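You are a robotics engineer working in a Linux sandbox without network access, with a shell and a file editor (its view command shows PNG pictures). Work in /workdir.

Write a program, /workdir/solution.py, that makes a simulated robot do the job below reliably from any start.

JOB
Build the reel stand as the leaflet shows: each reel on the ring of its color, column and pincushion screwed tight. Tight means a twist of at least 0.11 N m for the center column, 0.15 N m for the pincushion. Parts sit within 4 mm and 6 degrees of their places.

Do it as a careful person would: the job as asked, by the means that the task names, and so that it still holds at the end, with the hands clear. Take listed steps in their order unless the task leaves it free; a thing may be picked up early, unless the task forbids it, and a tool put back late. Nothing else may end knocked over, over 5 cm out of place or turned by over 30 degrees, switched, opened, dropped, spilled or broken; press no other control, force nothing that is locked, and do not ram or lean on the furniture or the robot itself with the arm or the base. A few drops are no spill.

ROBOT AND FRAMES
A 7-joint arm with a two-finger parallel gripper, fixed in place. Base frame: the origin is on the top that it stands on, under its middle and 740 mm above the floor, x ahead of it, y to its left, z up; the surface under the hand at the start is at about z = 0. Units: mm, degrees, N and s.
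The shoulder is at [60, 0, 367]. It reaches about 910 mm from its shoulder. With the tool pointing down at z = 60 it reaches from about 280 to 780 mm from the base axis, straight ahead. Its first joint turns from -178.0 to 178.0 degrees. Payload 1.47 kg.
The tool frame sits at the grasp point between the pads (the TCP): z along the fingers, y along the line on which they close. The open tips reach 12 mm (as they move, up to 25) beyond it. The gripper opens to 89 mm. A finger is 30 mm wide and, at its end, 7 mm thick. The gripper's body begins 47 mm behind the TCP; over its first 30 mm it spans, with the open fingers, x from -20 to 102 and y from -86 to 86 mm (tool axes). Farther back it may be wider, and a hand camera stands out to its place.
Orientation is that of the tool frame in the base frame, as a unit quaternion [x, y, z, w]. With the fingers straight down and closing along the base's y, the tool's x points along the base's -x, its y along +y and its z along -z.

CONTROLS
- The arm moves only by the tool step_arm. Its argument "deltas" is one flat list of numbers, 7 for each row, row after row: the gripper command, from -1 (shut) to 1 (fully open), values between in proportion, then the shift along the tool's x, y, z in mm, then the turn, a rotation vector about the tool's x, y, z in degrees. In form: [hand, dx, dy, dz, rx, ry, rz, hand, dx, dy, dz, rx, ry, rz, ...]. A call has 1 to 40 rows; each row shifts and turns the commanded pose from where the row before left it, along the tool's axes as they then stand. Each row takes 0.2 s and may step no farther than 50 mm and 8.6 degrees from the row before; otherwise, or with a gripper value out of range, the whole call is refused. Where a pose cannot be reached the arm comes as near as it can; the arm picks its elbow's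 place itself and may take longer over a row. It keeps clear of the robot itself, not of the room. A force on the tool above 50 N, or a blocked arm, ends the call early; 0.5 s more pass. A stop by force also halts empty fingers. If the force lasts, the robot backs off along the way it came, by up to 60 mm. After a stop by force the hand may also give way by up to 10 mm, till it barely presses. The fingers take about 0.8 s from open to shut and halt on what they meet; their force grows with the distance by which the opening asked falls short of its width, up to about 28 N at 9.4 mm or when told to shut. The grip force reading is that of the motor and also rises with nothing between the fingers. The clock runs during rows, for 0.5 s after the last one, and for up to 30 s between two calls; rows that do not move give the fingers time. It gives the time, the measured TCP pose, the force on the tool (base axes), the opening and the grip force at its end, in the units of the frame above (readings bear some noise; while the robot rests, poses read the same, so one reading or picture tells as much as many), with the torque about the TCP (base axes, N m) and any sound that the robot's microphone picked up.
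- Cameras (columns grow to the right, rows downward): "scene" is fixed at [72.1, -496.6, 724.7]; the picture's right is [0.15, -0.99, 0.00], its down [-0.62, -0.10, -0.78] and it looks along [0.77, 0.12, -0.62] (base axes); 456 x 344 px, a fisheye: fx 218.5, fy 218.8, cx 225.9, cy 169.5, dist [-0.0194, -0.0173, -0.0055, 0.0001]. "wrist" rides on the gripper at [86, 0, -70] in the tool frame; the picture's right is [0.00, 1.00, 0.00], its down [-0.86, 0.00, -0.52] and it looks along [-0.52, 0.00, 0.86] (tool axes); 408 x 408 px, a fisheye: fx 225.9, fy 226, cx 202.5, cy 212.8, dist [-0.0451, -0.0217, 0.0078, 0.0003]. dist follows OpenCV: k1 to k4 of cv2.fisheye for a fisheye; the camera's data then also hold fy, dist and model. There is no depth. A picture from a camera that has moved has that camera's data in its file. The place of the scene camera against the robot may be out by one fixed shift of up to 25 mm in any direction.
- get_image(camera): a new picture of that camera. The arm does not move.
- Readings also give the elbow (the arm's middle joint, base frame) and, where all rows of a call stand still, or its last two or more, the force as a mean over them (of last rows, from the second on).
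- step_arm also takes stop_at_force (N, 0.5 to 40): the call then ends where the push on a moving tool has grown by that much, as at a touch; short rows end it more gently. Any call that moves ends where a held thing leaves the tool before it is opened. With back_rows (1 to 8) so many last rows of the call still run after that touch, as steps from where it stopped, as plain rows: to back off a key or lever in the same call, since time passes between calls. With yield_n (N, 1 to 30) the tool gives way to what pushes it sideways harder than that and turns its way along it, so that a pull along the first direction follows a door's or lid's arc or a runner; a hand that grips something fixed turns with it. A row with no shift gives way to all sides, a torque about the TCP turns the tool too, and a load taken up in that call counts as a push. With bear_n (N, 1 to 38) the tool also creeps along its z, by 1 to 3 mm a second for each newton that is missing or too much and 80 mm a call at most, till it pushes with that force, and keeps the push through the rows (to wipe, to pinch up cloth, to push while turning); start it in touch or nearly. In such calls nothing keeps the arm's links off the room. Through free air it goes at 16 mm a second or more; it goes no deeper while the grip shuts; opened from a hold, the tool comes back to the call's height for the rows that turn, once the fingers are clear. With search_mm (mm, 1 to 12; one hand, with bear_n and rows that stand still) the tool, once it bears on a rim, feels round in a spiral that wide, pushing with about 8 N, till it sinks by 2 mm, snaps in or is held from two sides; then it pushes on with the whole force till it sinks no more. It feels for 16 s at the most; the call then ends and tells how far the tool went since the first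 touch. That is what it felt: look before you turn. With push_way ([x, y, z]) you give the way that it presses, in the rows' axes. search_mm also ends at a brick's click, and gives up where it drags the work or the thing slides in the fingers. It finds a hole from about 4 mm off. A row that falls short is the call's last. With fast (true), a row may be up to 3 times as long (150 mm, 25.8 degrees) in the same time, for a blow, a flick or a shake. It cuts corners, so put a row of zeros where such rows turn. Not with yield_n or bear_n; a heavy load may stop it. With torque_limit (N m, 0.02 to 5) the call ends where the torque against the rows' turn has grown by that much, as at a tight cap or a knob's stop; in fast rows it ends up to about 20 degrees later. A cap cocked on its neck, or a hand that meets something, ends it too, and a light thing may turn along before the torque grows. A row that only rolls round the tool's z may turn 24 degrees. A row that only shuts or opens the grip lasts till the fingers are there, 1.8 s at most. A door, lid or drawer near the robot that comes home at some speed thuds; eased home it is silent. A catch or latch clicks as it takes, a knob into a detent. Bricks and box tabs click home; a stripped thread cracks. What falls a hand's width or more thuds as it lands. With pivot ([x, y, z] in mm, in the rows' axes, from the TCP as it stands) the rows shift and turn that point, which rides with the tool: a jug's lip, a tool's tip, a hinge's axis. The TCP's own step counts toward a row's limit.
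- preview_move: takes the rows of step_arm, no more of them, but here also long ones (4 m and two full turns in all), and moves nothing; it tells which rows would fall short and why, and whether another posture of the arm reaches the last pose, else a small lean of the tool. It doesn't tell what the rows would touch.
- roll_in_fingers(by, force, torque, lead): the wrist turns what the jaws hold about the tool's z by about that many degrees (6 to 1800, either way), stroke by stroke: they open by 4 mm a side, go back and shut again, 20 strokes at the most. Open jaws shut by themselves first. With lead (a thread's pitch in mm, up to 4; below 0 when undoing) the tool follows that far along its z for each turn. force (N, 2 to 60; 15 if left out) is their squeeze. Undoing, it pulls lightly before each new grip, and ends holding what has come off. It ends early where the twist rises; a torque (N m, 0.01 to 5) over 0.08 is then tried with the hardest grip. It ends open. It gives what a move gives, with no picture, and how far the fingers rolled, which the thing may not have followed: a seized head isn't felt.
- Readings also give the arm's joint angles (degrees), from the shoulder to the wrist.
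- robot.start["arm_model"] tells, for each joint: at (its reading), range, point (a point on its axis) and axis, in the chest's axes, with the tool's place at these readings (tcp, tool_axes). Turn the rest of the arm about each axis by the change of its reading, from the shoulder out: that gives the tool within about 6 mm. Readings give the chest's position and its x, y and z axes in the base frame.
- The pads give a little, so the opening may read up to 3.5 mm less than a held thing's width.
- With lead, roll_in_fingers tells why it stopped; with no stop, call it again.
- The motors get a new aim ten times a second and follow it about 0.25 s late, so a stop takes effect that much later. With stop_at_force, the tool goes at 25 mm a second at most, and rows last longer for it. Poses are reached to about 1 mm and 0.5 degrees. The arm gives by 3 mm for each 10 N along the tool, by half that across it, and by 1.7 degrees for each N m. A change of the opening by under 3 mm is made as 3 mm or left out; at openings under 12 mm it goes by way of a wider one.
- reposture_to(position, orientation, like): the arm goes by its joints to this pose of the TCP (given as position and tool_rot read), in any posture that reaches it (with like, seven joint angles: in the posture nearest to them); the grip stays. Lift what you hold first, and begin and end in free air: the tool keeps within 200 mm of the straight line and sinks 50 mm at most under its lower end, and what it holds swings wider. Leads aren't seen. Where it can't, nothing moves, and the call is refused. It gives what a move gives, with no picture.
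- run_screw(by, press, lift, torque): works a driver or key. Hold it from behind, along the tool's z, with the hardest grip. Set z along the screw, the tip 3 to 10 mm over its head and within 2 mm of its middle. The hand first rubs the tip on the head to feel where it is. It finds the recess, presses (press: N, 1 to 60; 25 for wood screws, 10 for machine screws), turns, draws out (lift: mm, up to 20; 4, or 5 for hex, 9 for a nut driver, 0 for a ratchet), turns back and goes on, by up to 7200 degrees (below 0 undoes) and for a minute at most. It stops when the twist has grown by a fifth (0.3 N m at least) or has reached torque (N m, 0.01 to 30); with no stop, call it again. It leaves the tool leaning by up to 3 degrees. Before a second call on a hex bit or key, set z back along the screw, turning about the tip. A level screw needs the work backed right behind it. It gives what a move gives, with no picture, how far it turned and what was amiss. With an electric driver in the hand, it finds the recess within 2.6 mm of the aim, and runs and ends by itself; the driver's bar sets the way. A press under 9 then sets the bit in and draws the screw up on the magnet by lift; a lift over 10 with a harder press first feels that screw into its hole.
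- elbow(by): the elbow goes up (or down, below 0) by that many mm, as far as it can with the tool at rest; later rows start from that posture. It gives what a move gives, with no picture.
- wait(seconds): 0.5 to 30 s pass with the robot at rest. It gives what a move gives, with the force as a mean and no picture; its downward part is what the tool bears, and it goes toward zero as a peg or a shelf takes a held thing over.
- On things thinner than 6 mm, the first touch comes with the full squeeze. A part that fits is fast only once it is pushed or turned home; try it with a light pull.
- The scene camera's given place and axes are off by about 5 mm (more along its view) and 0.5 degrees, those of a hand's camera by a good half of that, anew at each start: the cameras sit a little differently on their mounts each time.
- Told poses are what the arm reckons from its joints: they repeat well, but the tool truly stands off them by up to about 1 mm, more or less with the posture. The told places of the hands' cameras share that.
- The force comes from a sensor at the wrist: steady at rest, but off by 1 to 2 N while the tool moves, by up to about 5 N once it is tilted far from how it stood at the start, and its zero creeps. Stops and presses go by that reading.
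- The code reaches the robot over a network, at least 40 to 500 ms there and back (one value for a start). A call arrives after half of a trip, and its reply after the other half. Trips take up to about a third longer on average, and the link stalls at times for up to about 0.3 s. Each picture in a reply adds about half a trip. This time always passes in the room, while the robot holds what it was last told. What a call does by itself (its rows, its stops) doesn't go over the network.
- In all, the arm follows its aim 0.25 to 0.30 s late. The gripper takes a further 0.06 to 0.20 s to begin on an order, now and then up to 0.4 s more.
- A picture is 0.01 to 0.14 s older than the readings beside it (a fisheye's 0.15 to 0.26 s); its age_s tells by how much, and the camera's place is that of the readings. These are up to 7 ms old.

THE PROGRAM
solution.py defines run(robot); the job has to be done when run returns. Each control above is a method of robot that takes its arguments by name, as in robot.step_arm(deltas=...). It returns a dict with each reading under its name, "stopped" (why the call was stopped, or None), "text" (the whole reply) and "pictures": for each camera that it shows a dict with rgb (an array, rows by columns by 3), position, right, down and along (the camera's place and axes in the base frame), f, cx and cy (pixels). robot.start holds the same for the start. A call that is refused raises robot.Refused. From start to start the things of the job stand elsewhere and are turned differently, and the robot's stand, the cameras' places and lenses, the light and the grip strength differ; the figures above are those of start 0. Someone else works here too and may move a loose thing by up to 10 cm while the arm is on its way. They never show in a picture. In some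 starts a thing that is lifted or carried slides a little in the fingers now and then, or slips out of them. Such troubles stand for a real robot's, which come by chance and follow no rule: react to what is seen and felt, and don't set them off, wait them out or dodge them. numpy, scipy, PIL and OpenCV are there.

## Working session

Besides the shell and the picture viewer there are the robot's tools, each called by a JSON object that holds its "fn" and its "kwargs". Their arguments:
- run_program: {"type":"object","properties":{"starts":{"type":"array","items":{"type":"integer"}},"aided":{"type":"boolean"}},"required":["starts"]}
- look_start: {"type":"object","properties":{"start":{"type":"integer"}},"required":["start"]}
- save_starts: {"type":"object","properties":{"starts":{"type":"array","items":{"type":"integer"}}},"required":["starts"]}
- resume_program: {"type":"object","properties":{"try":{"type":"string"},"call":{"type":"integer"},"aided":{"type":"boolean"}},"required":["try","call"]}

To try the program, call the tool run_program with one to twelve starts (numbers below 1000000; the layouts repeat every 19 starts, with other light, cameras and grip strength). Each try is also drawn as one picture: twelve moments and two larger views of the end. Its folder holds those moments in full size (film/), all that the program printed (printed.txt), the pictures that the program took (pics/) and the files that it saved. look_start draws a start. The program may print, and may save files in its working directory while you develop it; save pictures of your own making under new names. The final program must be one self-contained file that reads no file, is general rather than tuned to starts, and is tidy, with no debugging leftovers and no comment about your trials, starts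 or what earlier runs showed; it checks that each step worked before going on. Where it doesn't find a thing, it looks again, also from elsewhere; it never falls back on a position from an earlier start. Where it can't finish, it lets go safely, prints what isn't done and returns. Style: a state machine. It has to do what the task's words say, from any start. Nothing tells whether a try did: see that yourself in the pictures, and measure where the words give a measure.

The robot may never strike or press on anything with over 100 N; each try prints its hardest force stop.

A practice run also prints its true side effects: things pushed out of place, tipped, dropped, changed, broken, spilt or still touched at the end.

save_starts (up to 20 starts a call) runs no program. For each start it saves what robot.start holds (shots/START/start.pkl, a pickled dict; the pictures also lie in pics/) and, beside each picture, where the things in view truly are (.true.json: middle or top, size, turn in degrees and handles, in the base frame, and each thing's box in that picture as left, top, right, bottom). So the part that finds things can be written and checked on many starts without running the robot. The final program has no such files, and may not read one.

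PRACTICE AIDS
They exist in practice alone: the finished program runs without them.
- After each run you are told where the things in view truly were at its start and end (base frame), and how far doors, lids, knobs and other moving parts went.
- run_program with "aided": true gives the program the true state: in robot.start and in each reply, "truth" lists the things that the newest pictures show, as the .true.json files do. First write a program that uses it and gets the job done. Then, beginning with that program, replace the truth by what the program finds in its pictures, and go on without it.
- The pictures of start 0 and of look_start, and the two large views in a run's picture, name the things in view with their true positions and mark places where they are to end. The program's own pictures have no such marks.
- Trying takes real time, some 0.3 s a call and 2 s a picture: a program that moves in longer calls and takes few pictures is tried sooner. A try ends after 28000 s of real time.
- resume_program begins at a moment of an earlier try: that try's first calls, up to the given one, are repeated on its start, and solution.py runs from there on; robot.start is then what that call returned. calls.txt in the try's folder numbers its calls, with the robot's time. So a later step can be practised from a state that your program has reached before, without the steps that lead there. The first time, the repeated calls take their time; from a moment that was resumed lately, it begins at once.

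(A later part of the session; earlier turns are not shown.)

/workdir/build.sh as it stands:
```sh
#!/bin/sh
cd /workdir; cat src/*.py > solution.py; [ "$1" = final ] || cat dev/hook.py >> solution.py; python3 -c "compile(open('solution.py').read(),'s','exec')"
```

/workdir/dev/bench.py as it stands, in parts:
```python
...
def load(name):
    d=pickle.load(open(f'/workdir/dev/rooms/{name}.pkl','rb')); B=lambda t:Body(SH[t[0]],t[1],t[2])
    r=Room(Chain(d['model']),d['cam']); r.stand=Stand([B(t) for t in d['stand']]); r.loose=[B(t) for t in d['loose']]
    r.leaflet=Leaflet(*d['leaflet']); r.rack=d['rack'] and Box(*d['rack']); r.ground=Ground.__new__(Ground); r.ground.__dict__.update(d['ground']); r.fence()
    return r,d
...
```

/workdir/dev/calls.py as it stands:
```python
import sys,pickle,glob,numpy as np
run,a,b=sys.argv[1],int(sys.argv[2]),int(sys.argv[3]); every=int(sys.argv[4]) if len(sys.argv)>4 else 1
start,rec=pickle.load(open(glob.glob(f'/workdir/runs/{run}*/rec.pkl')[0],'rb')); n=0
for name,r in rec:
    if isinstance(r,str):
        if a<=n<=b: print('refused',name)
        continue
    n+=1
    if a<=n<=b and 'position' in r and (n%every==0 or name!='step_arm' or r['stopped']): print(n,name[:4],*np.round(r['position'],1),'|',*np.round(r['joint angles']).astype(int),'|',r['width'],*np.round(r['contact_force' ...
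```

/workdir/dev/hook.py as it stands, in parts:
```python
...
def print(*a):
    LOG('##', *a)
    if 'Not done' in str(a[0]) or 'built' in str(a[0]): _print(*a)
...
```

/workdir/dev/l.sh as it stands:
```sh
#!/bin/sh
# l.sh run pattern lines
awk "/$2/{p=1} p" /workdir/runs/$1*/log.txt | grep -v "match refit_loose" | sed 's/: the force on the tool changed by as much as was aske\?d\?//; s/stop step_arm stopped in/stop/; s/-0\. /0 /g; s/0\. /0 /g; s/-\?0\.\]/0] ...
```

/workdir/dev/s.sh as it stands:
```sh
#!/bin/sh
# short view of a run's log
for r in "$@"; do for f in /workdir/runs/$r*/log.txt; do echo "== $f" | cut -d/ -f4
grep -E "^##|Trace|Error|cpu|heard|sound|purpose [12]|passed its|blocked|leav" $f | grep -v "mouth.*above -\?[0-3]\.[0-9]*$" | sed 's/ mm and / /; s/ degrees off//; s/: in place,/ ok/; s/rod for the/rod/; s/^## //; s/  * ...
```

```bash
cd /workdir; dev/l.sh 047_start93 "take_up" 34; python3 - <<'E'
import pickle
start,rec=pickle.load(open('/workdir/runs/047_start93/rec.pkl','rb'))
for n,r in rec:
    if not isinstance(r,str) and r.get('truth'): print([(t['name'][:5],t['centre'],t['yaw'],t['tilt']) for t in r['truth'] if t['name'] in('top plate','stand foot')])
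E
```

```text
[0 0s] take_up top plate
 letgo [ -2. 3. 2. 156. 0 21. 31.]
[10 968s] check top plate
 stand [-0.2 0.1] 0.70 m 0.88 True T[ 0.6 -0.8 -0.4] tilt 0/0
 match check top plate 0.57
[18 976s] take_up top plate
 letgo [ 2. 3. -2. 157. 0 20 -101.]
[28 993s] check top plate
 stand [-0.1 -0.2] 0.30 m 0.92 True T[ 0.5 -0.9 -0.4] tilt 0/0
 match check top plate 0.65
## top plate: in place, 0.9 mm and 0.5 degrees off
[36 1002s] begin_step 
[36 1002s] review 
 stand [0 0.4] 0.00 m 0.81 True T[ 0.5 -0.5 -0.4] tilt 0/0
 match review green reel 0.69
 match review red reel 0.80
 match review blue reel 0.74
 match review thimble 0.58
 match review top plate 0.59
[49 1017s] park 
## The reel stand is built.
cpu 4
[('top p', [396.0, 0.0, 95.0], -137.0, 0), ('stand', [396.0, 0.0, 21.0], -135.0, 0)]
[('top p', [396.0, 0.0, 95.0], -137.0, 0), ('stand', [396.0, 0.0, 21.0], -135.0, 0)]
[('top p', [396.0, 0.0, 95.0], -137.0, 0), ('stand', [396.0, 0.0, 21.0], -135.0, 0)]
[('top p', [396.0, 0.0, 95.0], -137.0, 0), ('stand', [396.0, 0.0, 21.0], -135.0, 0)]
[('top p', [396.0, 0.0, 95.0], -137.0, 0), ('stand', [396.0, 0.0, 21.0], -135.0, 0)]
[('top p', [396.0, 0.0, 95.0], -137.0, 0), ('stand', [396.0, 0.0, 21.0], -135.0, 0)]
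[('top p', [396.0, 0.0, 95.0], -141.0, 0), ('stand', [396.0, 0.0, 21.0], -135.0, 0)]
[('top p', [396.0, 0.0, 95.0], -141.0, 0), ('stand', [396.0, 0.0, 21.0], -135.0, 0)]
[('top p', [396.0, 0.0, 95.0], -141.0, 0), ('stand', [396.0, 0.0, 21.0], -135.0, 0)]
[('top p', [396.0, 0.0, 95.0], -141.0, 0), ('stand', [396.0, 0.0, 21.0], -135.0, 0)]
[('top p', [396.0, 0.0, 95.0], -141.0, 0), ('stand', [396.0, 0.0, 21.0], -135.0, 0)]
[('top p', [396.0, 0.0, 95.0], -141.0, 0), ('stand', [396.0, 0.0, 21.0], -135.0, 0)]
[('top p', [396.0, 0.0, 95.0], -141.0, 0), ('stand', [396.0, 0.0, 21.0], -135.0, 0)]
[('top p', [396.0, 0.0, 95.0], -141.0, 0), ('stand', [396.0, 0.0, 21.0], -135.0, 0)]
[('top p', [396.0, 0.0, 95.0], -141.0, 0), ('stand', [396.0, 0.0, 21.0], -135.0, 0)]
[('top p', [396.0, 0.0, 95.0], -141.0, 0), ('stand', [396.0, 0.0, 21.0], -135.0, 0)]
[('top p', [396.0, 0.0, 95.0], -141.0, 0), ('stand', [396.0, 0.0, 21.0], -135.0, 0)]
[('top p', [396.0, 0.0, 95.0], -141.0, 0), ('stand', [396.0, 0.0, 21.0], -135.0, 0)]
[('top p', [396.0, 0.0, 95.0], -141.0, 0), ('stand', [396.0, 0.0, 21.0], -135.0, 0)]
[('top p', [396.0, 0.0, 95.0], -141.0, 0), ('stand', [396.0, 0.0, 21.0], -135.0, 0)]
[('top p', [396.0, 0.0, 95.0], -141.0, 0), ('stand', [396.0, 0.0, 21.0], -135.0, 0)]
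[('top p', [396.0, 0.0, 95.0], -141.0, 0), ('stand', [396.0, 0.0, 21.0], -135.0, 0)]
[('top p', [396.0, 0.0, 95.0], -141.0, 0), ('stand', [396.0, 0.0, 21.0], -135.0, 0)]
[('top p', [396.0, 0.0, 95.0], -141.0, 0), ('stand', [396.0, 0.0, 21.0], -135.0, 0)]
[('top p', [396.0, 0.0, 95.0], -135.0, 0), ('stand', [396.0, 0.0, 21.0], -135.0, 0)]
[('top p', [396.0, 0.0, 95.0], -135.0, 0), ('stand', [396.0, 0.0, 21.0], -135.0, 0)]
[('top p', [396.0, 0.0, 95.0], -135.0, 0), ('stand', [396.0, 0.0, 21.0], -135.0, 0)]
[('top p', [396.0, 0.0, 95.0], -135.0, 0), ('stand', [396.0, 0.0, 21.0], -135.0, 0)]
[('top p', [396.0, 0.0, 95.0], -135.0, 0), ('stand', [396.0, 0.0, 21.0], -135.0, 0)]
[('top p', [396.0, 0.0, 95.0], -135.0, 0), ('stand', [396.0, 0.0, 21.0], -135.0, 0)]
[('top p', [396.0, 0.0, 95.0], -135.0, 0), ('stand', [396.0, 0.0, 21.0], -135.0, 0)]
[('top p', [396.0, 0.0, 95.0], -135.0, 0), ('stand', [396.0, 0.0, 21.0], -135.0, 0)]
[('top p', [396.0, 0.0, 95.0], -135.0, 0), ('stand', [396.0, 0.0, 21.0], -135.0, 0)]
[('top p', [396.0, 0.0, 95.0], -135.0, 0), ('stand', [396.0, 0.0, 21.0], -135.0, 0)]
[('top p', [396.0, 0.0, 95.0], -135.0, 0), ('stand', [396.0, 0.0, 21.0], -135.0, 0)]
[('top p', [396.0, 0.0, 95.0], -135.0, 0), ('stand', [396.0, 0.0, 21.0], -135.0, 0)]
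[('top p', [396.0, 0.0, 95.0], -135.0, 0), ('stand', [396.0, 0.0, 21.0], -135.0, 0)]
[('top p', [396.0, 0.0, 95.0], -135.0, 0), ('stand', [396.0, 0.0, 21.0], -135.0, 0)]
[('top p', [396.0, 0.0, 95.0], -135.0, 0), ('stand', [396.0, 0.0, 21.0], -135.0, 0)]
[('top p', [396.0, 0.0, 95.0], -135.0, 0), ('stand', [396.0, 0.0, 21.0], -135.0, 0)]
[('top p', [396.0, 0.0, 95.0], -135.0, 0), ('stand', [396.0, 0.0, 21.0], -135.0, 0)]
[('top p', [396.0, 0.0, 95.0], -135.0, 0), ('stand', [396.0, 0.0, 21.0], -135.0, 0)]
[('top p', [396.0, 0.0, 95.0], -135.0, 0), ('stand', [396.0, 0.0, 21.0], -135.0, 0)]
[('top p', [396.0, 0.0, 95.0], -135.0, 0), ('stand', [396.0, 0.0, 21.0], -135.0, 0)]
[('top p', [396.0, 0.0, 95.0], -135.0, 0), ('stand', [396.0, 0.0, 21.0], -135.0, 0)]
[('top p', [396.0, 0.0, 95.0], -135.0, 0), ('stand', [396.0, 0.0, 21.0], -135.0, 0)]
[('top p', [396.0, 0.0, 95.0], -135.0, 0), ('stand', [396.0, 0.0, 21.0], -135.0, 0)]
[('top p', [396.0, 0.0, 95.0], -135.0, 0), ('stand', [396.0, 0.0, 21.0], -135.0, 0)]
[('top p', [396.0, 0.0, 95.0], -135.0, 0), ('stand', [396.0, 0.0, 21.0], -135.0, 0)]
[('top p', [396.0, 0.0, 95.0], -135.0, 0), ('stand', [396.0, 0.0, 21.0], -135.0, 0)]
```

```bash
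cd /workdir; ./build.sh; cp -r src tmp/src_048
```

```text
(no output)
```

{"fn": "run_program", "kwargs": {"starts": [88,90,101,102,103,104,105,106,107,108], "aided": true}}

```text
start 88: the program ran to its end; ended at 1434 s after 827 calls; force stops 0; side effects: none; picture: runs/048_start88/film.png
truly, at the start (base frame, mm): brass rod middle [560.0, -330.0, 52.0], turned 0.0 degrees; cotton reel middle [511.0, -172.0, 23.0], turned 178.0 degrees; brass rod middle [510.0, -330.0, 52.0], turned 0.0 degrees; cotton reel middle [436.0, -186.0, 17.0], turned -171.0 degrees; brass rod middle [460.0, -330.0, 52.0], turned 0.0 degrees; cotton reel middle [504.0, -276.0, 31.0], turned -132.0 degrees; top plate middle [-1.0, -308.0, 26.0], turned 179.0 degrees; thimble middle [50.0, -237.0, 19.0], turned -1.0 degrees; center column middle [249.0, -407.0, 13.0], turned -89.0 degrees; pincushion middle [115.0, -265.0, 31.0], turned -1.0 degrees; reel board middle [510.0, -290.0, 16.0], turned -180.0 degrees; stand foot middle [280.0, -280.0, 21.0], turned 180.0 degrees; small neck band middle [597.0, -450.0, 2.0], its own corners [[518.0, -415.0, 1.0], [517.0, -481.0, 1.0], [518.0, -484.0, 2.0], [518.0, -418.0, 3.0]], 56% lying open; grey cardigan middle [809.0, -245.0, 28.0], its own corners (two of the hem, then the upper outer ends) [[883.0, -253.0, 3.0], [730.0, -315.0, 3.0], [754.0, -244.0, 5.0], [811.0, -188.0, 2.0]], the middle of its top edge [836.0, -303.0, 2.0], 16% lying open
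truly, at the end (base frame, mm): cotton reel middle [315.0, -258.0, 49.0], turned -42.0 degrees; brass rod middle [314.0, -258.0, 54.0], turned 165.0 degrees; cotton reel middle [281.0, -320.0, 49.0], turned -62.0 degrees; cotton reel middle [243.0, -260.0, 49.0], turned 147.0 degrees; top plate middle [279.0, -280.0, 95.0], turned -179.0 degrees; thimble middle [280.0, -215.0, 37.0], turned -112.0 degrees; center column middle [280.0, -280.0, 71.0], turned 155.0 degrees; pincushion middle [280.0, -280.0, 127.0], turned -14.0 degrees; stand foot middle [280.0, -280.0, 21.0], turned 180.0 degrees; reel board middle [510.0, -290.0, 16.0], turned 180.0 degrees; top parts board middle [44.0, -308.0, 9.0], turned 179.0 degrees; small neck band middle [597.0, -450.0, 2.0], its own corners [[518.0, -415.0, 1.0], [517.0, -481.0, 1.0], [518.0, -484.0, 2.0], [518.0, -418.0, 3.0]], 56% lying open
The reel stand is built.

start 90: the program ran to its end; ended at 1634 s after 1055 calls; force stops 0; side effects: none; picture: runs/048_start90/film.png
truly, at the start (base frame, mm): brass rod middle [280.0, 510.0, 52.0], turned 90.0 degrees; cotton reel middle [174.0, 466.0, 31.0], turned -152.0 degrees; brass rod middle [280.0, 460.0, 52.0], turned 90.0 degrees; cotton reel middle [241.0, 390.0, 31.0], turned -136.0 degrees; brass rod middle [280.0, 410.0, 52.0], turned 90.0 degrees; cotton reel middle [215.0, 584.0, 17.0], turned -173.0 degrees; top plate middle [250.0, -55.0, 26.0], turned -90.0 degrees; thimble middle [178.0, -5.0, 19.0], turned 90.0 degrees; center column middle [373.0, -11.0, 13.0], turned 144.0 degrees; pincushion middle [357.0, 86.0, 28.0], turned 11.0 degrees; stand foot middle [230.0, 230.0, 21.0], turned -90.0 degrees; reel board middle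 [240.0, 460.0, 16.0], turned -90.0 degrees; small neck band middle [400.0, 548.0, 2.0], its own corners [[365.0, 468.0, 1.0], [431.0, 468.0, 1.0], [434.0, 469.0, 2.0], [367.0, 468.0, 3.0]], 56% lying open; top parts board middle [250.0, -10.0, 9.0], turned -90.0 degrees
truly, at the end (base frame, mm): cotton reel middle [209.0, 265.0, 49.0], turned -23.0 degrees; brass rod middle [209.0, 265.0, 54.0], turned -104.0 degrees; cotton reel middle [270.0, 229.0, 49.0], turned -127.0 degrees; cotton reel middle [207.0, 195.0, 49.0], turned -113.0 degrees; top plate middle [229.0, 230.0, 95.0], turned 30.0 degrees; thimble middle [163.0, 230.0, 37.0], turned 7.0 degrees; pincushion middle [229.0, 230.0, 127.0], turned -179.0 degrees; stand foot middle [229.0, 230.0, 21.0], turned -90.0 degrees; reel board middle [240.0, 460.0, 16.0], turned -90.0 degrees; top parts board middle [250.0, -10.0, 9.0], turned -90.0 degrees; small neck band middle [400.0, 548.0, 2.0], its own corners [[365.0, 468.0, 1.0], [431.0, 468.0, 1.0], [434.0, 469.0, 2.0], [367.0, 468.0, 3.0]], 56% lying open
The reel stand is built.

start 101: the program ran to its end; ended at 1386 s after 736 calls; force stops 0; side effects: none; picture: runs/048_start101/film.png
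truly, at the start (base frame, mm): cotton reel middle [748.0, -171.0, 23.0], turned 149.0 degrees; cotton reel middle [527.0, -196.0, 23.0], turned 165.0 degrees; brass rod middle [560.0, -330.0, 52.0], turned 0.0 degrees; cotton reel middle [748.0, -276.0, 23.0], turned -179.0 degrees; top plate middle [92.0, -287.0, 26.0], turned 179.0 degrees; thimble middle [142.0, -216.0, 19.0], turned -1.0 degrees; center column middle [221.0, -413.0, 13.0], turned -74.0 degrees; pincushion middle [207.0, -243.0, 31.0], turned -1.0 degrees; stand leaflet middle [194.0, -556.0, 133.0], turned 177.0 degrees; top parts board middle [137.0, -287.0, 9.0], turned 179.0 degrees; orange shorts middle [-145.0, -225.0, 42.0], its own corners (two of the hem, then the upper outer ends) [[-117.0, -177.0, 1.0], [-201.0, -211.0, 1.0], [-169.0, -263.0, 4.0], [-120.0, -262.0, 1.0]], the middle of its top edge [-125.0, -299.0, 2.0], 19% lying open; stand foot middle [380.0, -280.0, 21.0], turned 180.0 degrees
truly, at the end (base frame, mm): cotton reel middle [414.0, -259.0, 49.0], turned -91.0 degrees; cotton reel middle [343.0, -261.0, 49.0], turned 173.0 degrees; top plate middle [379.0, -280.0, 95.0], turned -179.0 degrees; thimble middle [379.0, -212.0, 37.0], turned 102.0 degrees; center column middle [379.0, -280.0, 71.0], turned 161.0 degrees; pincushion middle [379.0, -280.0, 127.0], turned 7.0 degrees; stand foot middle [379.0, -280.0, 21.0], turned 180.0 degrees; top parts board middle [137.0, -287.0, 9.0], turned 179.0 degrees; reel board middle [610.0, -290.0, 16.0], turned 180.0 degrees; stand leaflet middle [194.0, -556.0, 133.0], turned 177.0 degrees
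The reel stand is built.

start 102: the program ran to its end; ended at 1266 s after 814 calls; force stops 0; side effects: none; picture: runs/048_start102/film.png
truly, at the start (base frame, mm): brass rod middle [638.0, 157.0, 52.0], turned 49.0 degrees; cotton reel middle [492.0, 226.0, 23.0], turned 15.0 degrees; brass rod middle [605.0, 120.0, 52.0], turned 49.0 degrees; cotton reel middle [444.0, 94.0, 27.0], turned -108.0 degrees; brass rod middle [572.0, 82.0, 52.0], turned 49.0 degrees; cotton reel middle [557.0, 309.0, 23.0], turned 83.0 degrees; top plate middle [209.0, -216.0, 26.0], turned -135.0 degrees; thimble middle [193.0, -129.0, 19.0], turned 45.0 degrees; center column middle [259.0, -302.0, 20.0], turned -126.0 degrees; pincushion middle [258.0, -103.0, 31.0], turned 45.0 degrees; stand leaflet middle [440.0, -342.0, 133.0], turned -133.0 degrees; top parts board middle [240.0, -184.0, 9.0], turned -135.0 degrees; stand foot middle [396.0, 0.0, 21.0], turned -135.0 degrees; orange shorts middle [-14.0, -332.0, 42.0], its own corners (two of the hem, then the upper outer ends) [[-29.0, -279.0, 1.0], [-64.0, -363.0, 1.0], [-4.0, -377.0, 4.0], [30.0, -341.0, 1.0]], the middle of its top edge [52.0, -370.0, 2.0], 19% lying open
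truly, at the end (base frame, mm): cotton reel middle [405.0, 41.0, 49.0], turned 149.0 degrees; cotton reel middle [356.0, -12.0, 49.0], turned -3.0 degrees; top plate middle [396.0, 0.0, 95.0], turned -135.0 degrees; thimble middle [349.0, 47.0, 37.0], turned 161.0 degrees; center column middle [395.0, 0.0, 71.0], turned -178.0 degrees; pincushion middle [395.0, 0.0, 127.0], turned 110.0 degrees; stand foot middle [395.0, 0.0, 21.0], turned -135.0 degrees; reel board middle [574.0, 146.0, 16.0], turned -131.0 degrees; top parts board middle [240.0, -184.0, 9.0], turned -135.0 degrees; stand leaflet middle [440.0, -342.0, 133.0], turned -133.0 degrees; small neck band middle [741.0, 104.0, 2.0], its own corners [[660.0, 73.0, 1.0], [706.0, 25.0, 1.0], [709.0, 24.0, 2.0], [661.0, 71.0, 3.0]], 56% lying open
The reel stand is built.

start 103: the program ran to its end; ended at 1396 s after 820 calls; force stops 0; side effects: none; picture: runs/048_start103/film.png
truly, at the start (base frame, mm): brass rod middle [654.0, -333.0, 52.0], turned 2.0 degrees; cotton reel middle [704.0, -184.0, 23.0], turned 28.0 degrees; brass rod middle [604.0, -335.0, 52.0], turned 2.0 degrees; cotton reel middle [552.0, -197.0, 23.0], turned 149.0 degrees; brass rod middle [554.0, -337.0, 52.0], turned 2.0 degrees; cotton reel middle [732.0, -305.0, 17.0], turned 103.0 degrees; top plate middle [95.0, -306.0, 26.0], turned -178.0 degrees; thimble middle [142.0, -233.0, 19.0], turned 2.0 degrees; center column middle [194.0, -341.0, 21.0], turned -98.0 degrees; pincushion middle [208.0, -257.0, 31.0], turned 2.0 degrees; stand foot middle [380.0, -280.0, 21.0], turned 180.0 degrees; reel board middle [603.0, -295.0, 16.0], turned -178.0 degrees
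truly, at the end (base frame, mm): cotton reel middle [380.0, -321.0, 49.0], turned 10.0 degrees; cotton reel middle [344.0, -260.0, 49.0], turned 56.0 degrees; top plate middle [379.0, -280.0, 95.0], turned 179.0 degrees; thimble middle [381.0, -214.0, 37.0], turned 70.0 degrees; pincushion middle [380.0, -280.0, 127.0], turned 110.0 degrees; stand foot middle [380.0, -280.0, 21.0], turned 180.0 degrees; top parts board middle [140.0, -305.0, 9.0], turned -178.0 degrees; reel board middle [603.0, -295.0, 16.0], turned -178.0 degrees; stand leaflet middle [139.0, -517.0, 133.0], turned 180.0 degrees
The reel stand is built.

start 104: the program ran to its end; ended at 1493 s after 745 calls; force stops 0; side effects: none; picture: runs/048_start104/film.png
truly, at the start (base frame, mm): cotton reel middle [581.0, -247.0, 31.0], turned 173.0 degrees; brass rod middle [560.0, -330.0, 52.0], turned 0.0 degrees; cotton reel middle [512.0, -174.0, 17.0], turned 4.0 degrees; brass rod middle [510.0, -330.0, 52.0], turned 0.0 degrees; cotton reel middle [646.0, -287.0, 31.0], turned 20.0 degrees; top plate middle [45.0, -300.0, 26.0], turned 180.0 degrees; thimble middle [95.0, -228.0, 19.0], turned 0.0 degrees; center column middle [173.0, -398.0, 19.0], turned -131.0 degrees; pincushion middle [160.0, -255.0, 31.0], turned 0.0 degrees; stand foot middle [330.0, -280.0, 21.0], turned 180.0 degrees; top parts board middle [90.0, -300.0, 9.0], turned 180.0 degrees; reel board middle [560.0, -290.0, 16.0], turned -180.0 degrees; stand leaflet middle [58.0, -559.0, 133.0], turned 178.0 degrees
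truly, at the end (base frame, mm): cotton reel middle [365.0, -259.0, 49.0], turned -79.0 degrees; brass rod middle [365.0, -260.0, 54.0], turned 170.0 degrees; cotton reel middle [294.0, -260.0, 49.0], turned -70.0 degrees; top plate middle [329.0, -280.0, 95.0], turned -62.0 degrees; thimble middle [329.0, -215.0, 37.0], turned -121.0 degrees; center column middle [329.0, -280.0, 71.0], turned 67.0 degrees; pincushion middle [329.0, -280.0, 127.0], turned -95.0 degrees; stand foot middle [329.0, -280.0, 21.0], turned -180.0 degrees; reel board middle [560.0, -290.0, 16.0], turned 180.0 degrees; top parts board middle [91.0, -302.0, 9.0], turned 179.0 degrees; small neck band middle [647.0, -450.0, 2.0], its own corners [[568.0, -415.0, 1.0], [567.0, -481.0, 1.0], [568.0, -484.0, 2.0], [568.0, -418.0, 3.0]], 56% lying open
The reel stand is built.

start 105: the program ran to its end; ended at 1639 s after 972 calls; force stops 0; side effects: none; picture: runs/048_start105/film.png
truly, at the start (base frame, mm): brass rod middle [660.0, -330.0, 52.0], turned 0.0 degrees; cotton reel middle [747.0, -308.0, 23.0], turned 13.0 degrees; brass rod middle [610.0, -330.0, 52.0], turned 0.0 degrees; cotton reel middle [491.0, -398.0, 17.0], turned 101.0 degrees; brass rod middle [560.0, -330.0, 52.0], turned 0.0 degrees; cotton reel middle [627.0, -263.0, 31.0], turned 111.0 degrees; top plate middle [97.0, -284.0, 26.0], turned 177.0 degrees; thimble middle [151.0, -215.0, 19.0], turned -3.0 degrees; center column middle [250.0, -405.0, 13.0], turned -44.0 degrees; pincushion middle [214.0, -245.0, 31.0], turned -3.0 degrees; stand leaflet middle [140.0, -555.0, 133.0], turned -179.0 degrees; top parts board middle [142.0, -286.0, 9.0], turned 177.0 degrees; orange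 shorts middle [-145.0, -225.0, 42.0], its own corners (two of the hem, then the upper outer ends) [[-117.0, -177.0, 1.0], [-201.0, -211.0, 1.0], [-169.0, -263.0, 4.0], [-120.0, -262.0, 1.0]], the middle of its top edge [-125.0, -299.0, 2.0], 19% lying open; stand foot middle [380.0, -280.0, 21.0], turned 180.0 degrees
truly, at the end (base frame, mm): cotton reel middle [413.0, -258.0, 49.0], turned -9.0 degrees; brass rod middle [380.0, -321.0, 54.0], turned 48.0 degrees; cotton reel middle [341.0, -260.0, 49.0], turned -21.0 degrees; top plate middle [378.0, -279.0, 95.0], turned -180.0 degrees; thimble middle [379.0, -215.0, 37.0], turned -113.0 degrees; pincushion middle [378.0, -280.0, 127.0], turned 11.0 degrees; stand foot middle [378.0, -280.0, 21.0], turned 180.0 degrees; top parts board middle [142.0, -286.0, 9.0], turned 177.0 degrees; reel board middle [610.0, -290.0, 16.0], turned 180.0 degrees; stand leaflet middle [140.0, -555.0, 133.0], turned -179.0 degrees
The reel stand is built.

start 106: the program ran to its end; ended at 1648 s after 983 calls; force stops 0; side effects: none; picture: runs/048_start106/film.png
truly, at the start (base frame, mm): brass rod middle [594.0, 198.0, 52.0], turned 45.0 degrees; cotton reel middle [511.0, 185.0, 31.0], turned 62.0 degrees; brass rod middle [559.0, 162.0, 52.0], turned 45.0 degrees; cotton reel middle [681.0, 168.0, 19.0], turned -108.0 degrees; brass rod middle [523.0, 127.0, 52.0], turned 45.0 degrees; cotton reel middle [469.0, 266.0, 26.0], turned 178.0 degrees; top plate middle [180.0, -173.0, 26.0], turned -127.0 degrees; thimble middle [153.0, -89.0, 19.0], turned 53.0 degrees; center column middle [215.0, -265.0, 21.0], turned 172.0 degrees; pincushion middle [214.0, -54.0, 31.0], turned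 53.0 degrees; stand foot middle [361.0, 35.0, 21.0], turned -135.0 degrees; reel board middle [530.0, 191.0, 16.0], turned -135.0 degrees; small neck band middle [706.0, 139.0, 2.0], its own corners [[625.0, 108.0, 1.0], [671.0, 60.0, 1.0], [674.0, 59.0, 2.0], [626.0, 106.0, 3.0]], 55% lying open
truly, at the end (base frame, mm): cotton reel middle [370.0, 76.0, 49.0], turned 17.0 degrees; cotton reel middle [390.0, 7.0, 49.0], turned 165.0 degrees; cotton reel middle [321.0, 23.0, 49.0], turned 80.0 degrees; top plate middle [361.0, 35.0, 95.0], turned -135.0 degrees; thimble middle [314.0, 83.0, 37.0], turned 180.0 degrees; center column middle [360.0, 35.0, 71.0], turned -53.0 degrees; pincushion middle [360.0, 35.0, 127.0], turned 76.0 degrees; stand foot middle [360.0, 35.0, 21.0], turned -135.0 degrees; reel board middle [530.0, 191.0, 16.0], turned -135.0 degrees; top parts board middle [207.0, -137.0, 9.0], turned -127.0 degrees; stand leaflet middle [364.0, -331.0, 133.0], turned -137.0 degrees; small neck band middle [706.0, 139.0, 2.0], its own corners [[625.0, 108.0, 1.0], [671.0, 60.0, 1.0], [674.0, 60.0, 2.0], [626.0, 106.0, 3.0]], 55% lying open
The reel stand is built.

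start 107: the program ran to its end; ended at 1394 s after 799 calls; force stops 0; side effects: none; picture: runs/048_start107/film.png
truly, at the start (base frame, mm): brass rod middle [560.0, -330.0, 52.0], turned 0.0 degrees; cotton reel middle [511.0, -172.0, 23.0], turned 178.0 degrees; brass rod middle [510.0, -330.0, 52.0], turned 0.0 degrees; cotton reel middle [436.0, -186.0, 17.0], turned -171.0 degrees; brass rod middle [460.0, -330.0, 52.0], turned 0.0 degrees; cotton reel middle [504.0, -276.0, 31.0], turned -132.0 degrees; top plate middle [-1.0, -308.0, 26.0], turned 179.0 degrees; thimble middle [50.0, -237.0, 19.0], turned -1.0 degrees; center column middle [249.0, -407.0, 13.0], turned -89.0 degrees; pincushion middle [115.0, -265.0, 31.0], turned -1.0 degrees; reel board middle [510.0, -290.0, 16.0], turned -180.0 degrees; stand foot middle [280.0, -280.0, 21.0], turned 180.0 degrees; grey cardigan middle [809.0, -245.0, 28.0], its own corners (two of the hem, then the upper outer ends) [[883.0, -253.0, 3.0], [730.0, -315.0, 3.0], [754.0, -244.0, 5.0], [811.0, -188.0, 2.0]], the middle of its top edge [836.0, -303.0, 2.0], 16% lying open; small neck band middle [597.0, -450.0, 2.0], its own corners [[518.0, -415.0, 1.0], [517.0, -481.0, 1.0], [518.0, -484.0, 2.0], [518.0, -418.0, 3.0]], 56% lying open
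truly, at the end (base frame, mm): cotton reel middle [315.0, -258.0, 49.0], turned -50.0 degrees; brass rod middle [315.0, -258.0, 54.0], turned 165.0 degrees; cotton reel middle [281.0, -322.0, 49.0], turned 19.0 degrees; cotton reel middle [243.0, -261.0, 49.0], turned 137.0 degrees; top plate middle [280.0, -281.0, 95.0], turned -179.0 degrees; thimble middle [280.0, -216.0, 37.0], turned -113.0 degrees; center column middle [280.0, -280.0, 71.0], turned 54.0 degrees; pincushion middle [280.0, -280.0, 127.0], turned -18.0 degrees; stand foot middle [280.0, -280.0, 21.0], turned 180.0 degrees; reel board middle [510.0, -290.0, 16.0], turned 180.0 degrees; top parts board middle [44.0, -309.0, 9.0], turned 179.0 degrees; small neck band middle [597.0, -450.0, 2.0], its own corners [[518.0, -415.0, 1.0], [517.0, -481.0, 1.0], [518.0, -484.0, 2.0], [518.0, -418.0, 3.0]], 56% lying open
The reel stand is built.

start 108: the program ran to its end; ended at 1309 s after 755 calls; force stops 0; side effects: none; picture: runs/048_start108/film.png
truly, at the start (base frame, mm): brass rod middle [660.0, -330.0, 52.0], turned 0.0 degrees; cotton reel middle [651.0, -189.0, 23.0], turned 113.0 degrees; brass rod middle [610.0, -330.0, 52.0], turned 0.0 degrees; cotton reel middle [486.0, -224.0, 17.0], turned 90.0 degrees; brass rod middle [560.0, -330.0, 52.0], turned 0.0 degrees; cotton reel middle [725.0, -255.0, 23.0], turned 148.0 degrees; top plate middle [101.0, -282.0, 26.0], turned -172.0 degrees; thimble middle [140.0, -203.0, 19.0], turned 8.0 degrees; center column middle [209.0, -357.0, 21.0], turned 176.0 degrees; pincushion middle [208.0, -221.0, 31.0], turned 8.0 degrees; stand foot middle [380.0, -280.0, 21.0], turned -180.0 degrees; reel board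 middle [610.0, -290.0, 16.0], turned 180.0 degrees; top parts board middle [145.0, -275.0, 9.0], turned -172.0 degrees; stand leaflet middle [122.0, -523.0, 133.0], turned -177.0 degrees; small neck band middle [697.0, -450.0, 2.0], its own corners [[618.0, -415.0, 1.0], [617.0, -481.0, 1.0], [618.0, -484.0, 2.0], [618.0, -418.0, 3.0]], 56% lying open
truly, at the end (base frame, mm): cotton reel middle [380.0, -321.0, 49.0], turned -92.0 degrees; cotton reel middle [344.0, -261.0, 49.0], turned 88.0 degrees; top plate middle [379.0, -280.0, 95.0], turned -179.0 degrees; thimble middle [379.0, -216.0, 37.0], turned 119.0 degrees; pincushion middle [379.0, -280.0, 127.0], turned -89.0 degrees; stand foot middle [379.0, -280.0, 21.0], turned 180.0 degrees; top parts board middle [145.0, -275.0, 9.0], turned -172.0 degrees; reel board middle [610.0, -290.0, 16.0], turned -180.0 degrees; stand leaflet middle [122.0, -523.0, 133.0], turned -177.0 degrees
The reel stand is built.
```

```bash
cd /workdir; dev/s.sh 048 | sed 's/P \([12]\) \[[^]]*\]/P\1/g'
```

```text
048_start101
P2;P1;centre column ok, 0.37 N m;rod green reel ok;rod red reel ok;rod blue reel ok 0.3 3.2;green reel ok;red reel ok;blue reel ok;BADFIT [ 2 0 -1];thimble ok;top plate ok;pincushion ok, 0.67 N m;The reel stand is built.;cpu 90;
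048_start102
P1;centre column ok, 0.33 N m;rod green reel ok;rod red reel ok;rod blue reel ok 0.0 3.2;green reel ok;BADFIT [ 2 0 -2];SLID [ 2 1 -2] left 3;SLID [ 2 0 -1] left 2;red reel ok;blue reel ok;thimble ok;top plate ok;P1;pincushion ok, 0.36 N m;The reel stand is built.;cpu 110;
048_start103
P2;SLID [0 0 6] left 0;SLID [ 3 -1 0] left 2;P1;SLID [0 0 3] left 1;centre column ok, 0.37 N m;rod green reel ok;rod red reel ok;rod blue reel ok;green reel ok;red reel ok;P2;P1;blue reel ok;thimble ok;top plate ok;SLID [ 2 0 -7] left 8;SLID [ 3 0 -8] left 9;2 SLID [ 4 0 -7] left 9;pincushion ok, 0.55 N m;The reel stand is built.;cpu 106;
048_start104
P1;centre column ok, 0.41 N m;rod green reel ok;rod red reel ok;rod blue reel ok;P2;green reel ok;red reel ok;blue reel ok;thimble ok;top plate ok;pincushion ok, 0.29 N m;The reel stand is built.;cpu 93;
048_start105
P2;P1;centre column ok, 0.36 N m;rod green reel ok;rod red reel ok 0.2 4.8;rod blue reel ok;P2;green reel ok;red reel: the arm was stopped (the held thing left the tool; the commanded pose is now the;P2;red reel ok;blue reel: the arm was stopped (the held thing left the tool; the commanded pose is now th;P2;SLID [1 0 4] left 1;SLID [ 2 0 -2] left 3;blue reel ok;thimble ok;top plate ok;pincushion ok, 0.37 N m;The reel stand is built.;cpu 123;
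048_start106
P2;P1;centre column ok, 0.37 N m;rod green reel ok;rod red reel ok;rod blue reel ok;P2;green reel ok;red reel ok;blue reel ok;thimble: it has moved;DRAG;thimble: something is in the hand's way;thimble ok;P1;top plate ok;P1;pincushion ok, 0.28 N m;The reel stand is built.;cpu 131;
048_start107
P2;P1;centre column ok, 0.33 N m;rod green reel ok;rod red reel ok 0.1 3.7;rod blue reel ok;P2;green reel ok;red reel ok;blue reel ok;BADFIT [-1 0 3];SLID [-2 0 3] left 3;thimble ok;top plate ok;pincushion ok, 0.40 N m;The reel stand is built.;cpu 102;
048_start108
P1;centre column ok, 0.38 N m;rod green reel ok 0.1 4.2;rod red reel ok;rod blue reel ok;P2;green reel ok;red reel ok;blue reel ok;thimble ok;top plate ok;pincushion ok, 0.30 N m;The reel stand is built.;cpu 93;
048_start88
P2;P1;centre column ok, 0.38 N m;rod green reel ok;rod red reel ok;rod blue reel ok;P2;P1;green reel ok;red reel ok;blue reel ok;thimble ok;top plate ok;pincushion ok, 0.42 N m;The reel stand is built.;cpu 109;
048_start90
P2;P1;centre column ok, 0.37 N m;SLID [ 1 0 -2] left 2;rod green reel ok 0.0 4.6;SLID [ 0 0 13] left 13;SLID [ 1 0 13] left 13;SLID [ 0 0 12] left 12;GAUGE [-0. -0. 12.7];BADFIT [2 0 1];SLID [2 0 0] left 2;SLID [2 0 1] left 2;BADFIT [ 2 0 -2];GAUGE [ 0. 0. -1.2];rod red reel ok;rod blue reel ok;green reel ok;red reel ok;P1;blue reel ok;thimble: it has moved;P1;thimble ok;P1;top plate ok;P1;pincushion ok, 0.28 N m;The reel stand is built.;cpu 130;
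```

```bash
cd /workdir; dev/l.sh 048_start106 "begin_step thimble" 42 | grep -v "inhand"; echo; dev/l.sh 048_start103 "pick pincushion" 28; grep -m1 "  loose" runs/048_start106/log.txt | cut -c250-
```

```text
[642 998s] begin_step thimble
[642 998s] locate thimble
[642 998s] seek thimble
 find thimble [(0.42, [153, -90, 19], 0), (0.4, [434, -135, 11], 0), (0.34, [432, -144, 34], 96)]
[651 1009s] locate thimble
 find thimble [(0.48, [153, -89, 19], 0), (0.2, [131, -91, 17], 95), (0.16, [136, -61, 8], 97)]
[661 1023s] pick thimble
 part [152.8 -89.2 19. ] T[-0.2 -0.2 0 ] tilt 0/0
 match pick thimble 0.22
## thimble: it has moved
[670 1039s] recover thimble
 letgo [-26. 2. 2. 170 -22. 38. -6.]
[674 1044s] locate thimble
 find thimble [(0.42, [153, -88, 17], 16), (0.38, [289, 18, 35], 95), (0.23, [163, -106, 35], 94)]
[687 1058s] pick thimble
 part [153.2 -87.6 17.2] T[ 0.2 1.4 -1.8] tilt 16/0
## DRAG
[687 1058s] drag thimble
## thimble: something is in the hand's way
[693 1071s] recover thimble
 letgo [-24. -3. 3. 166. -16. 56. -7.]
[697 1076s] locate thimble
 find thimble [(0.45, [152, -89, 19], 0), (0.2, [160, -90, 31], 93), (0.15, [149, -107, 37], 0)]
[709 1089s] pick thimble
 part [152.4 -89. 19. ] T[-0.6 0 0 ] tilt 0/0
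 match pick thimble 0.24
 held [ 9.5 0 17.9] 30.00 w 19.30 purpose 0 [-32. 4. -1. 164. -16. 42. -7.]
[722 1114s] insert thimble
 stand [0 0.1] 0.20 m 0.89 True T[-0.8 0 -0.4] tilt 0/0
 stand [0.4 0.2] 0.20 m 0.64 True T[-0.4 0.2 -0.4] tilt 0/0
 stop row 15 [315.3 82.3 57.2] [ 0.1 -1.4 -0.4] [0.14, -0.03, 0.04] 19.30
 lower: mouth [0 0] above -0.20
 letgo [315.4 81.7 26. ] [ 32. 15. -1. 157. -69. 32. -15.]
[740 1138s] check thimble
 stand [-0.2 -0.3] -0.30 m 0.76 True T[-0.6 0 -0.4] tilt 0/0
 match check thimble 0.54
## thimble: in place, 0.7 mm and 0.1 degrees off
 rods [-0.4 0.5] T[-0.1 -0.1 -0.5] tilt 0/0 [0.2 0.1] T[-0.5 -0.5 -0.5] tilt 0/0 [ 0.4 -0.1] T[-0.1 -0.3 -0.5] tilt 0/0
[751 1151s] begin_step top plate

[730 1174s] pick pincushion
 part [ 207.8 -256.9 30.5] T[-0.2 0.1 -0.5] tilt 0/0
 match pick pincushion 0.91
 held [0.7 0 5.6] 0.10 w 54.80 purpose 0 [-58. 9. -2. 164. 2. 7. -57.]
[742 1194s] insert pincushion
## SLID [ 2 0 -7] left 8
 inhand [-1.5 0 0 ] [ 0 0 0] m 0.63 T[-3.7 0.1 -6.8] tilt 0/0
 stand [ 0.3 -0.2] 0.60 m 0.66 True T[-0.1 -0.1 -0.4] tilt 0/0
## SLID [ 3 0 -8] left 9
 inhand [-1.5 0 0 ] [0 0 0] m 0.63 T[-4.8 0.5 -7.6] tilt 0/0
 stand [-0.1 -0.2] 0.10 m 0.69 True T[-0.2 -0.3 -0.4] tilt 0/0
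## SLID [ 4 0 -7] left 9
 inhand [ 0 0 0] [0 0 0] m 0.64 T[-4.4 0.6 -7.3] tilt 0/0
 stand [0 0.1] -0.00 m 0.81 True T[-0.2 -0.2 -0.4] tilt 0/0
 stop row 10 [ 382. -280.6 137.2] [ 0 -0.1 0.8] [0.02, 0.0, 0.0] 54.40
 lower: mouth [0 0] above -2.40
## SLID [ 4 0 -7] left 9
 inhand [ 0 0 0] [0 0 0] m 0.63 T[-4.3 0.6 -7.4] tilt 0/0
[757 1213s] screw pincushion
 fingers rolled: 120.0
 fingers rolled: 360.0
 fingers rolled: 360.0
 fingers rolled: 360.0
 stop roll_in_fingers the twist at the wrist rose to the torque asked for [ 379.1 -279.2 135.4] [ 0.2 -0.3 0.5] [0.04, 0.02, 0.0] 68.00
 fingers rolled: 113.0
[777 1346s] tighten pincushion
 letgo [-16. 14. -24. 138. 11. 30 31.]
[797 1368s] check pincushion
 [214, -266, 21], 90)]
```

```bash
cd /workdir; cat tmp/t57.py; python3 dev/calls.py 048_start103 736 762; python3 tmp/t57.py 048_start103 pincushion "[0,1,2,3]"
```

```text
exec(open('/workdir/dev/replay.py').read())
run,nm,idx=sys.argv[1],sys.argv[2],eval(sys.argv[3]); sh=[s.shape for s in leaflet_steps() if s.name==nm][0]
P=pictures(run); H=[x for x in pickle.load(open(f'/workdir/runs/{run}/held.pkl','rb')) if x[1]==nm]; ims=[]
for x in [H[i] for i in idx]:
    p=P[x[0]]; v=View(p[0],p[1],x[4]); b=Body(sh,x[2],x[3]).carried(p[2],p[3]); c=v.pixels(b.middle).astype(int)
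    im=cv2.resize(np.clip(p[0]['rgb'][:,:,::-1]*1.3,0,255).astype(np.uint8),None,fx=2,fy=2,interpolation=cv2.INTER_CUBIC); raw=im.copy()
    for q in v.pixels(b.outline(v)[0]): cv2.circle(im,tuple((q*2+.5).astype(int)),1,(0,0,255),-1)
    ims+=[a[max(0,c[1]*2-150):max(0,c[1]*2-150)+380,c[0]*2-80:c[0]*2+80] for a in (raw,im)]
    s=np.arange(-15,25,3.); _print(x[0],(match(b,[v],(),np.outer(s,p[3][:,2]))*100).round().astype(int))
cv2.imwrite('/workdir/tmp/m.png',np.hstack(ims))
736 step 208.3 -257.0 81.5 | -59 6 -1 164 1 10 -57 | 69.6 0 0 1 
737 step 208.2 -257.0 81.6 | -59 6 -1 164 1 10 -57 | 69.6 0 0 1 
739 step 206.7 -257.1 36.1 | -60 19 0 162 2 -1 -57 | 69.6 0 0 1 
740 step 206.7 -257.1 36.1 | -60 19 0 162 2 -1 -57 | 55.2 0 0 1 
741 step 206.7 -257.1 36.1 | -60 19 0 162 2 -1 -57 | 55.2 0 0 1 
742 step 206.6 -256.5 70.5 | -58 9 -2 164 2 7 -57 | 54.8 0 0 0 
743 repo 206.8 -256.6 151.2 | -58 -12 -4 164 1 28 -56 | 54.8 0 0 0 
744 repo 378.1 -280.1 183.8 | -47 5 6 138 0 38 -36 | 54.4 0 0 0 
745 step 379.1 -280.0 183.8 | -47 5 6 137 0 38 -36 | 54.4 0 0 0 
747 step 380.5 -279.8 156.4 | -46 9 5 138 -2 33 -36 | 54.4 0 0 0 
748 step 380.5 -279.7 156.0 | -46 9 5 138 -2 33 -36 | 54.4 0 0 0 
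750 step 383.1 -280.8 156.4 | -46 9 5 138 -2 33 -35 | 54.4 0 0 0 
751 step 382.9 -280.6 156.3 | -46 9 5 138 -2 33 -35 | 54.4 0 0 0 
753 step 382.9 -280.7 156.3 | -46 9 5 138 -2 33 -35 | 54.4 0 0 0 
754 step 382.0 -280.6 137.2 | -41 12 0 138 0 30 -36 | 54.4 0 0 1 in row 10: the force on the tool changed b
755 step 382.0 -280.6 137.2 | -41 12 0 138 0 30 -36 | 54.4 0 0 1 
757 step 381.9 -280.5 138.0 | -41 12 0 138 0 30 -36 | 54.4 0 0 0 
758 roll 382.1 -280.8 137.2 | -19 13 -22 138 10 30 76 | 66.8 0 0 0 
759 step 382.1 -280.8 137.2 | -19 13 -22 138 10 30 76 | 64.0 0 0 0 
760 step 382.1 -280.8 137.2 | -19 13 -22 138 10 30 76 | 64.0 0 0 0 
761 step 380.3 -280.4 137.2 | -19 13 -22 138 10 30 76 | 64.0 0 -1 1 
762 roll 379.1 -280.5 137.9 | -12 14 -29 138 12 31 74 | 69.2 0 0 0 
746 [36 32 44 80 68 50 39 43 38 26 22 21 19 18]
749 [33 36 45 73 64 58 44 39 45 31 29 25 27 24]
752 [31 36 39 69 64 64 54 39 43 39 30 26 27 24]
756 [32 39 43 70 64 63 55 38 47 42 39 38 34 34]
```

View /workdir/tmp/m.png

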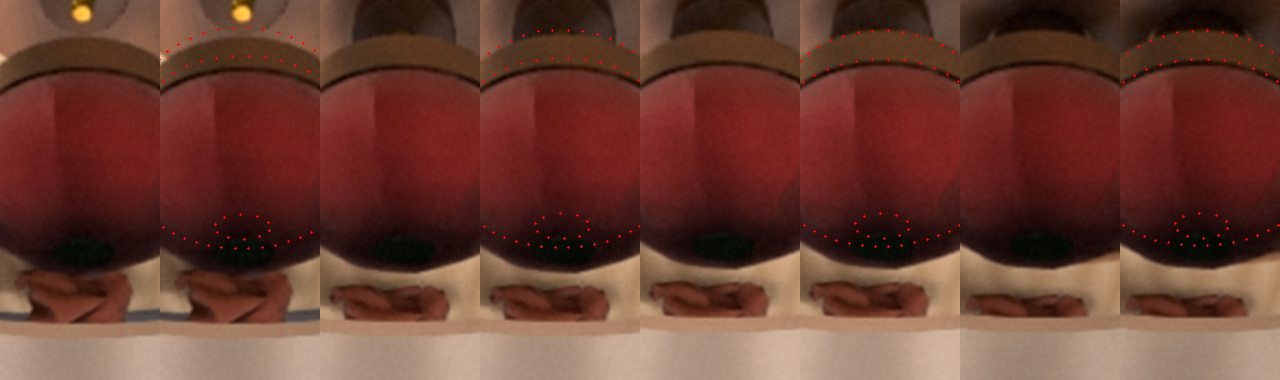

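```bash
cd /workdir; for f in runs/0[234]*/log.txt; do awk -v r=$(echo $f | cut -d/ -f2) '/^\[/{st=$3" "$4" "$5; seen=0} /  held/{h=$0} /SLID/{ s=$0; gsub(/[\[\]]/," ",s); split(s,a," "); if (a[3]*a[3]+a[4]*a[4]+a[5]*a[5]>=20 && !seen) {split(h,b,"]"); split(b[2],c," "); printf "%s %s (%d %d %d) lean %d left %d| ", substr(r,1,3) "_" substr(r,10), substr(st,index(st," ")+1,7), a[3],a[4],a[5], c[1], a[7]; seen=1}}' $f; done; echo; ls tmp/*.py | tr '\n' ' '; head -30 tmp/t58.py
```

```text
021_10 centre  (0 0 24) lean 0 left 179| 021_10 top pla (2 0 6) lean 0 left 1171| 024_10 green r (8 0 24) lean 90 left 8| 024_10 green r (6 0 -10) lean 90 left 12| 024_10 green r (6 1 -10) lean 90 left 12| 024_10 green r (6 0 -10) lean 90 left 11| 024_10 green r (6 0 -11) lean 90 left 12| 024_10 green r (6 0 -11) lean 90 left 12| 024_10 green r (6 0 -10) lean 90 left 12| 024_10 green r (6 0 -11) lean 90 left 12| 024_10 green r (6 0 -10) lean 90 left 12| 024_10 green r (6 0 -10) lean 90 left 12| 024_10 green r (6 0 -10) lean 90 left 12| 026_15 thimble (5 0 -2) lean 30 left 3| 027_14 centre  (0 0 11) lean 0 left 3| 027_17 pincush (4 -1 11) lean 14 left 2| 027_3 centre  (0 0 5) lean 0 left 1| 027_3 thimble (-4 -1 4) lean 29 left 5| 027_3 thimble (-7 0 11) lean 29 left 5| 027_3 thimble (-2 0 4) lean 29 left 5| 027_3 thimble (-3 -1 4) lean 29 left 5| 027_3 thimble (-2 0 4) lean 29 left 5| 027_3 thimble (-2 0 4) lean 29 left 5| 027_3 thimble (-2 0 4) lean 29 left 5| 027_3 thimble (-2 0 4) lean 29 left 5| 027_3 thimble (-2 0 4) lean 29 left 5| 027_3 thimble (-2 0 4) lean 29 left 5| 027_3 thimble (-2 0 4) lean 29 left 5| 027_3 thimble (-2 0 4) lean 29 left 5| 028_21 pincush (0 0 5) lean 0 left 5| 028_21 pincush (0 0 5) lean 0 left 5| 028_21 pincush (1 0 5) lean 0 left 5| 032_66 rod for (-1 -1 13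) lean 0 left 13| 033_66 rod for (1 1 13) lean 0 left 13| 034_75 top pla (-1 0 6) lean 0 left 1| 034_77 rod for (1 0 15) lean 0 left 4| 036_78 centre  (-1 0 21) lean 0 left 1| 036_78 thimble (3 1 5) lean 30 left 6| 036_81 rod for (57 37 -16) lean 14 left 70| 036_85 centre  (-1 0 13) lean 0 left 3| 042_91 rod for (0 0 25) lean 0 left 25| 048_103 centre  (0 0 6) lean 90 left 0| 048_103 pincush (2 0 -7) lean 0 left 8| 048_90 rod for (0 0 13) lean 0 left 13| 
tmp/c.py tmp/cal.py tmp/col.py tmp/e1.py tmp/e2.py tmp/e3.py tmp/e4.py tmp/e40.py tmp/e41.py tmp/e42.py tmp/e43.py tmp/e44.py tmp/e45.py tmp/e46.py tmp/e47.py tmp/e5.py tmp/e6.py tmp/e7.py tmp/e_tidy.py tmp/ed.py tmp/exp.py tmp/model81.py tmp/oldmont.py tmp/p1.py tmp/prof.py tmp/solution_028.py tmp/t1.py tmp/t10.py tmp/t11.py tmp/t12.py tmp/t13.py tmp/t14.py tmp/t15.py tmp/t16.py tmp/t17.py tmp/t18.py tmp/t19.py tmp/t2.py tmp/t20.py tmp/t21.py tmp/t22.py tmp/t23.py tmp/t24.py tmp/t25.py tmp/t26.py tmp/t27.py tmp/t28.py tmp/t29.py tmp/t3.py tmp/t30.py tmp/t31.py tmp/t32.py tmp/t33.py tmp/t34.py tmp/t35.py tmp/t36.py tmp/t37.py tmp/t38.py tmp/t39.py tmp/t4.py tmp/t40.py tmp/t41.py tmp/t5.py tmp/t50.py tmp/t51.py tmp/t52.py tmp/t53.py tmp/t54.py tmp/t55.py tmp/t56.py tmp/t57.py tmp/t58.py tmp/t59.py tmp/t6.py tmp/t60.py tmp/t61.py tmp/t62.py tmp/t63.py tmp/t64.py tmp/t65.py tmp/t66.py tmp/t67.py tmp/t68.py tmp/t69.py tmp/t7.py tmp/t8.py tmp/t9.py tmp/tri.py tmp/v1.py tmp/v2.py exec(open('/workdir/dev/replay.py').read())
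# in-hand fit with and without the stand as occluder, on recorded pictures
for run in sys.argv[1:]:
    P=pictures(run); H=pickle.load(open(f'/workdir/runs/{run}/held.pkl','rb')); S=leaflet_steps(); out={}; tm=[0,0]
    for x in H:
        if x[0] not in P: continue
        p=P[x[0]]; k=[s.name for s in S].index(x[1]); ft=[t for t in p[4] or [] if t['name']=='stand foot']; tt=[t for t in p[4] or [] if t['name']==TN.get(S[k].shape.name,'cotton reel')]
        if not ft or not tt: continue
        v=View(p[0],p[1],x[4]); b=Body(S[k].shape,x[2],x[3]).carried(p[2],p[3]); c=np.array(ft[0]['centre'])*[1,1,0]
        if length((b.middle-c)[:2])>90: continue
        foot=max((Body(FOOT,c,turn((ft[0]['yaw']+a)*UP)) for a in (0,90,180,270)),key=lambda f:match(f,[v])[0])
        others=[foot]+[Body(s.shape,s.spot+s.home*UP).carried(foot.place,foot.frame) for s in S[:k]]; t=min((np.array(t['centre']) for t in tt),key=lambda q:length(q-b.middle))
        e=[]
        for i,o in enumerate(((),others)):
            t0=time.process_time(); e.append(length(seat_in_fingers(b,v,p[2],p[3],o).middle-t)); tm[i]+=time.process_time()-t0
        if abs(e[0]-e[1])>0.6: _print(run,x[0],x[1],np.round(e,1))
    _print(run,np.round(tm,1))
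```

```bash
cd /workdir; ls -t tmp/t*.py | head -12 | tr '\n' ' '; for t in 59 60; do echo "--- $t"; head -c 1500 tmp/t$t.py; done
```

```text
tmp/t67.py tmp/t66.py tmp/t65.py tmp/t64.py tmp/t63.py tmp/t69.py tmp/t68.py tmp/t62.py tmp/t61.py tmp/t60.py tmp/t59.py tmp/t58.py --- 59
import re,glob,sys,numpy as np,collections
M=collections.defaultdict(list)
for d in sys.argv[1:]:
  for f in sorted(glob.glob(f'/workdir/runs/{d}*/log.txt')):
    st=''; prev=''
    for l in open(f):
        if l[0]=='[': st=l.split(']')[1].strip()
        m=re.match(r'  inhand \[(.*?)\] \[(.*?)\] m (\S+) T\[(.*?)\] tilt (\S+)',l)
        if m and not ('start21' in f and 'pincushion' in st):
            s,r,t=(np.array(m[k].split(),float) for k in (1,2,4)); M[st.split()[-1] if 'rod' not in st else 'rod'].append(float(m[3]))
            if np.linalg.norm(s)>2.2: print(f.split('/')[-2][1:],st[:18],s.round(),np.linalg.norm(r).round(),m[3],'err',np.linalg.norm(t).round(1),m[5])
for k,v in M.items(): print(k,len(v),np.percentile(v,[0,5,25,50,90]).round(2))
--- 60
import sys,os,pickle
src=sys.argv[1]; RUN_=sys.argv[2]
code=open('/workdir/dev/replay.py').read().replace("/workdir/src/",src+"/").replace("s.k+=1\n","s.k+=1; ARGS.append((name,k))\n")
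ARGS=[]
exec(code)
replay(RUN_)
pickle.dump((ARGS,LINES),open(sys.argv[3],'wb'))
```

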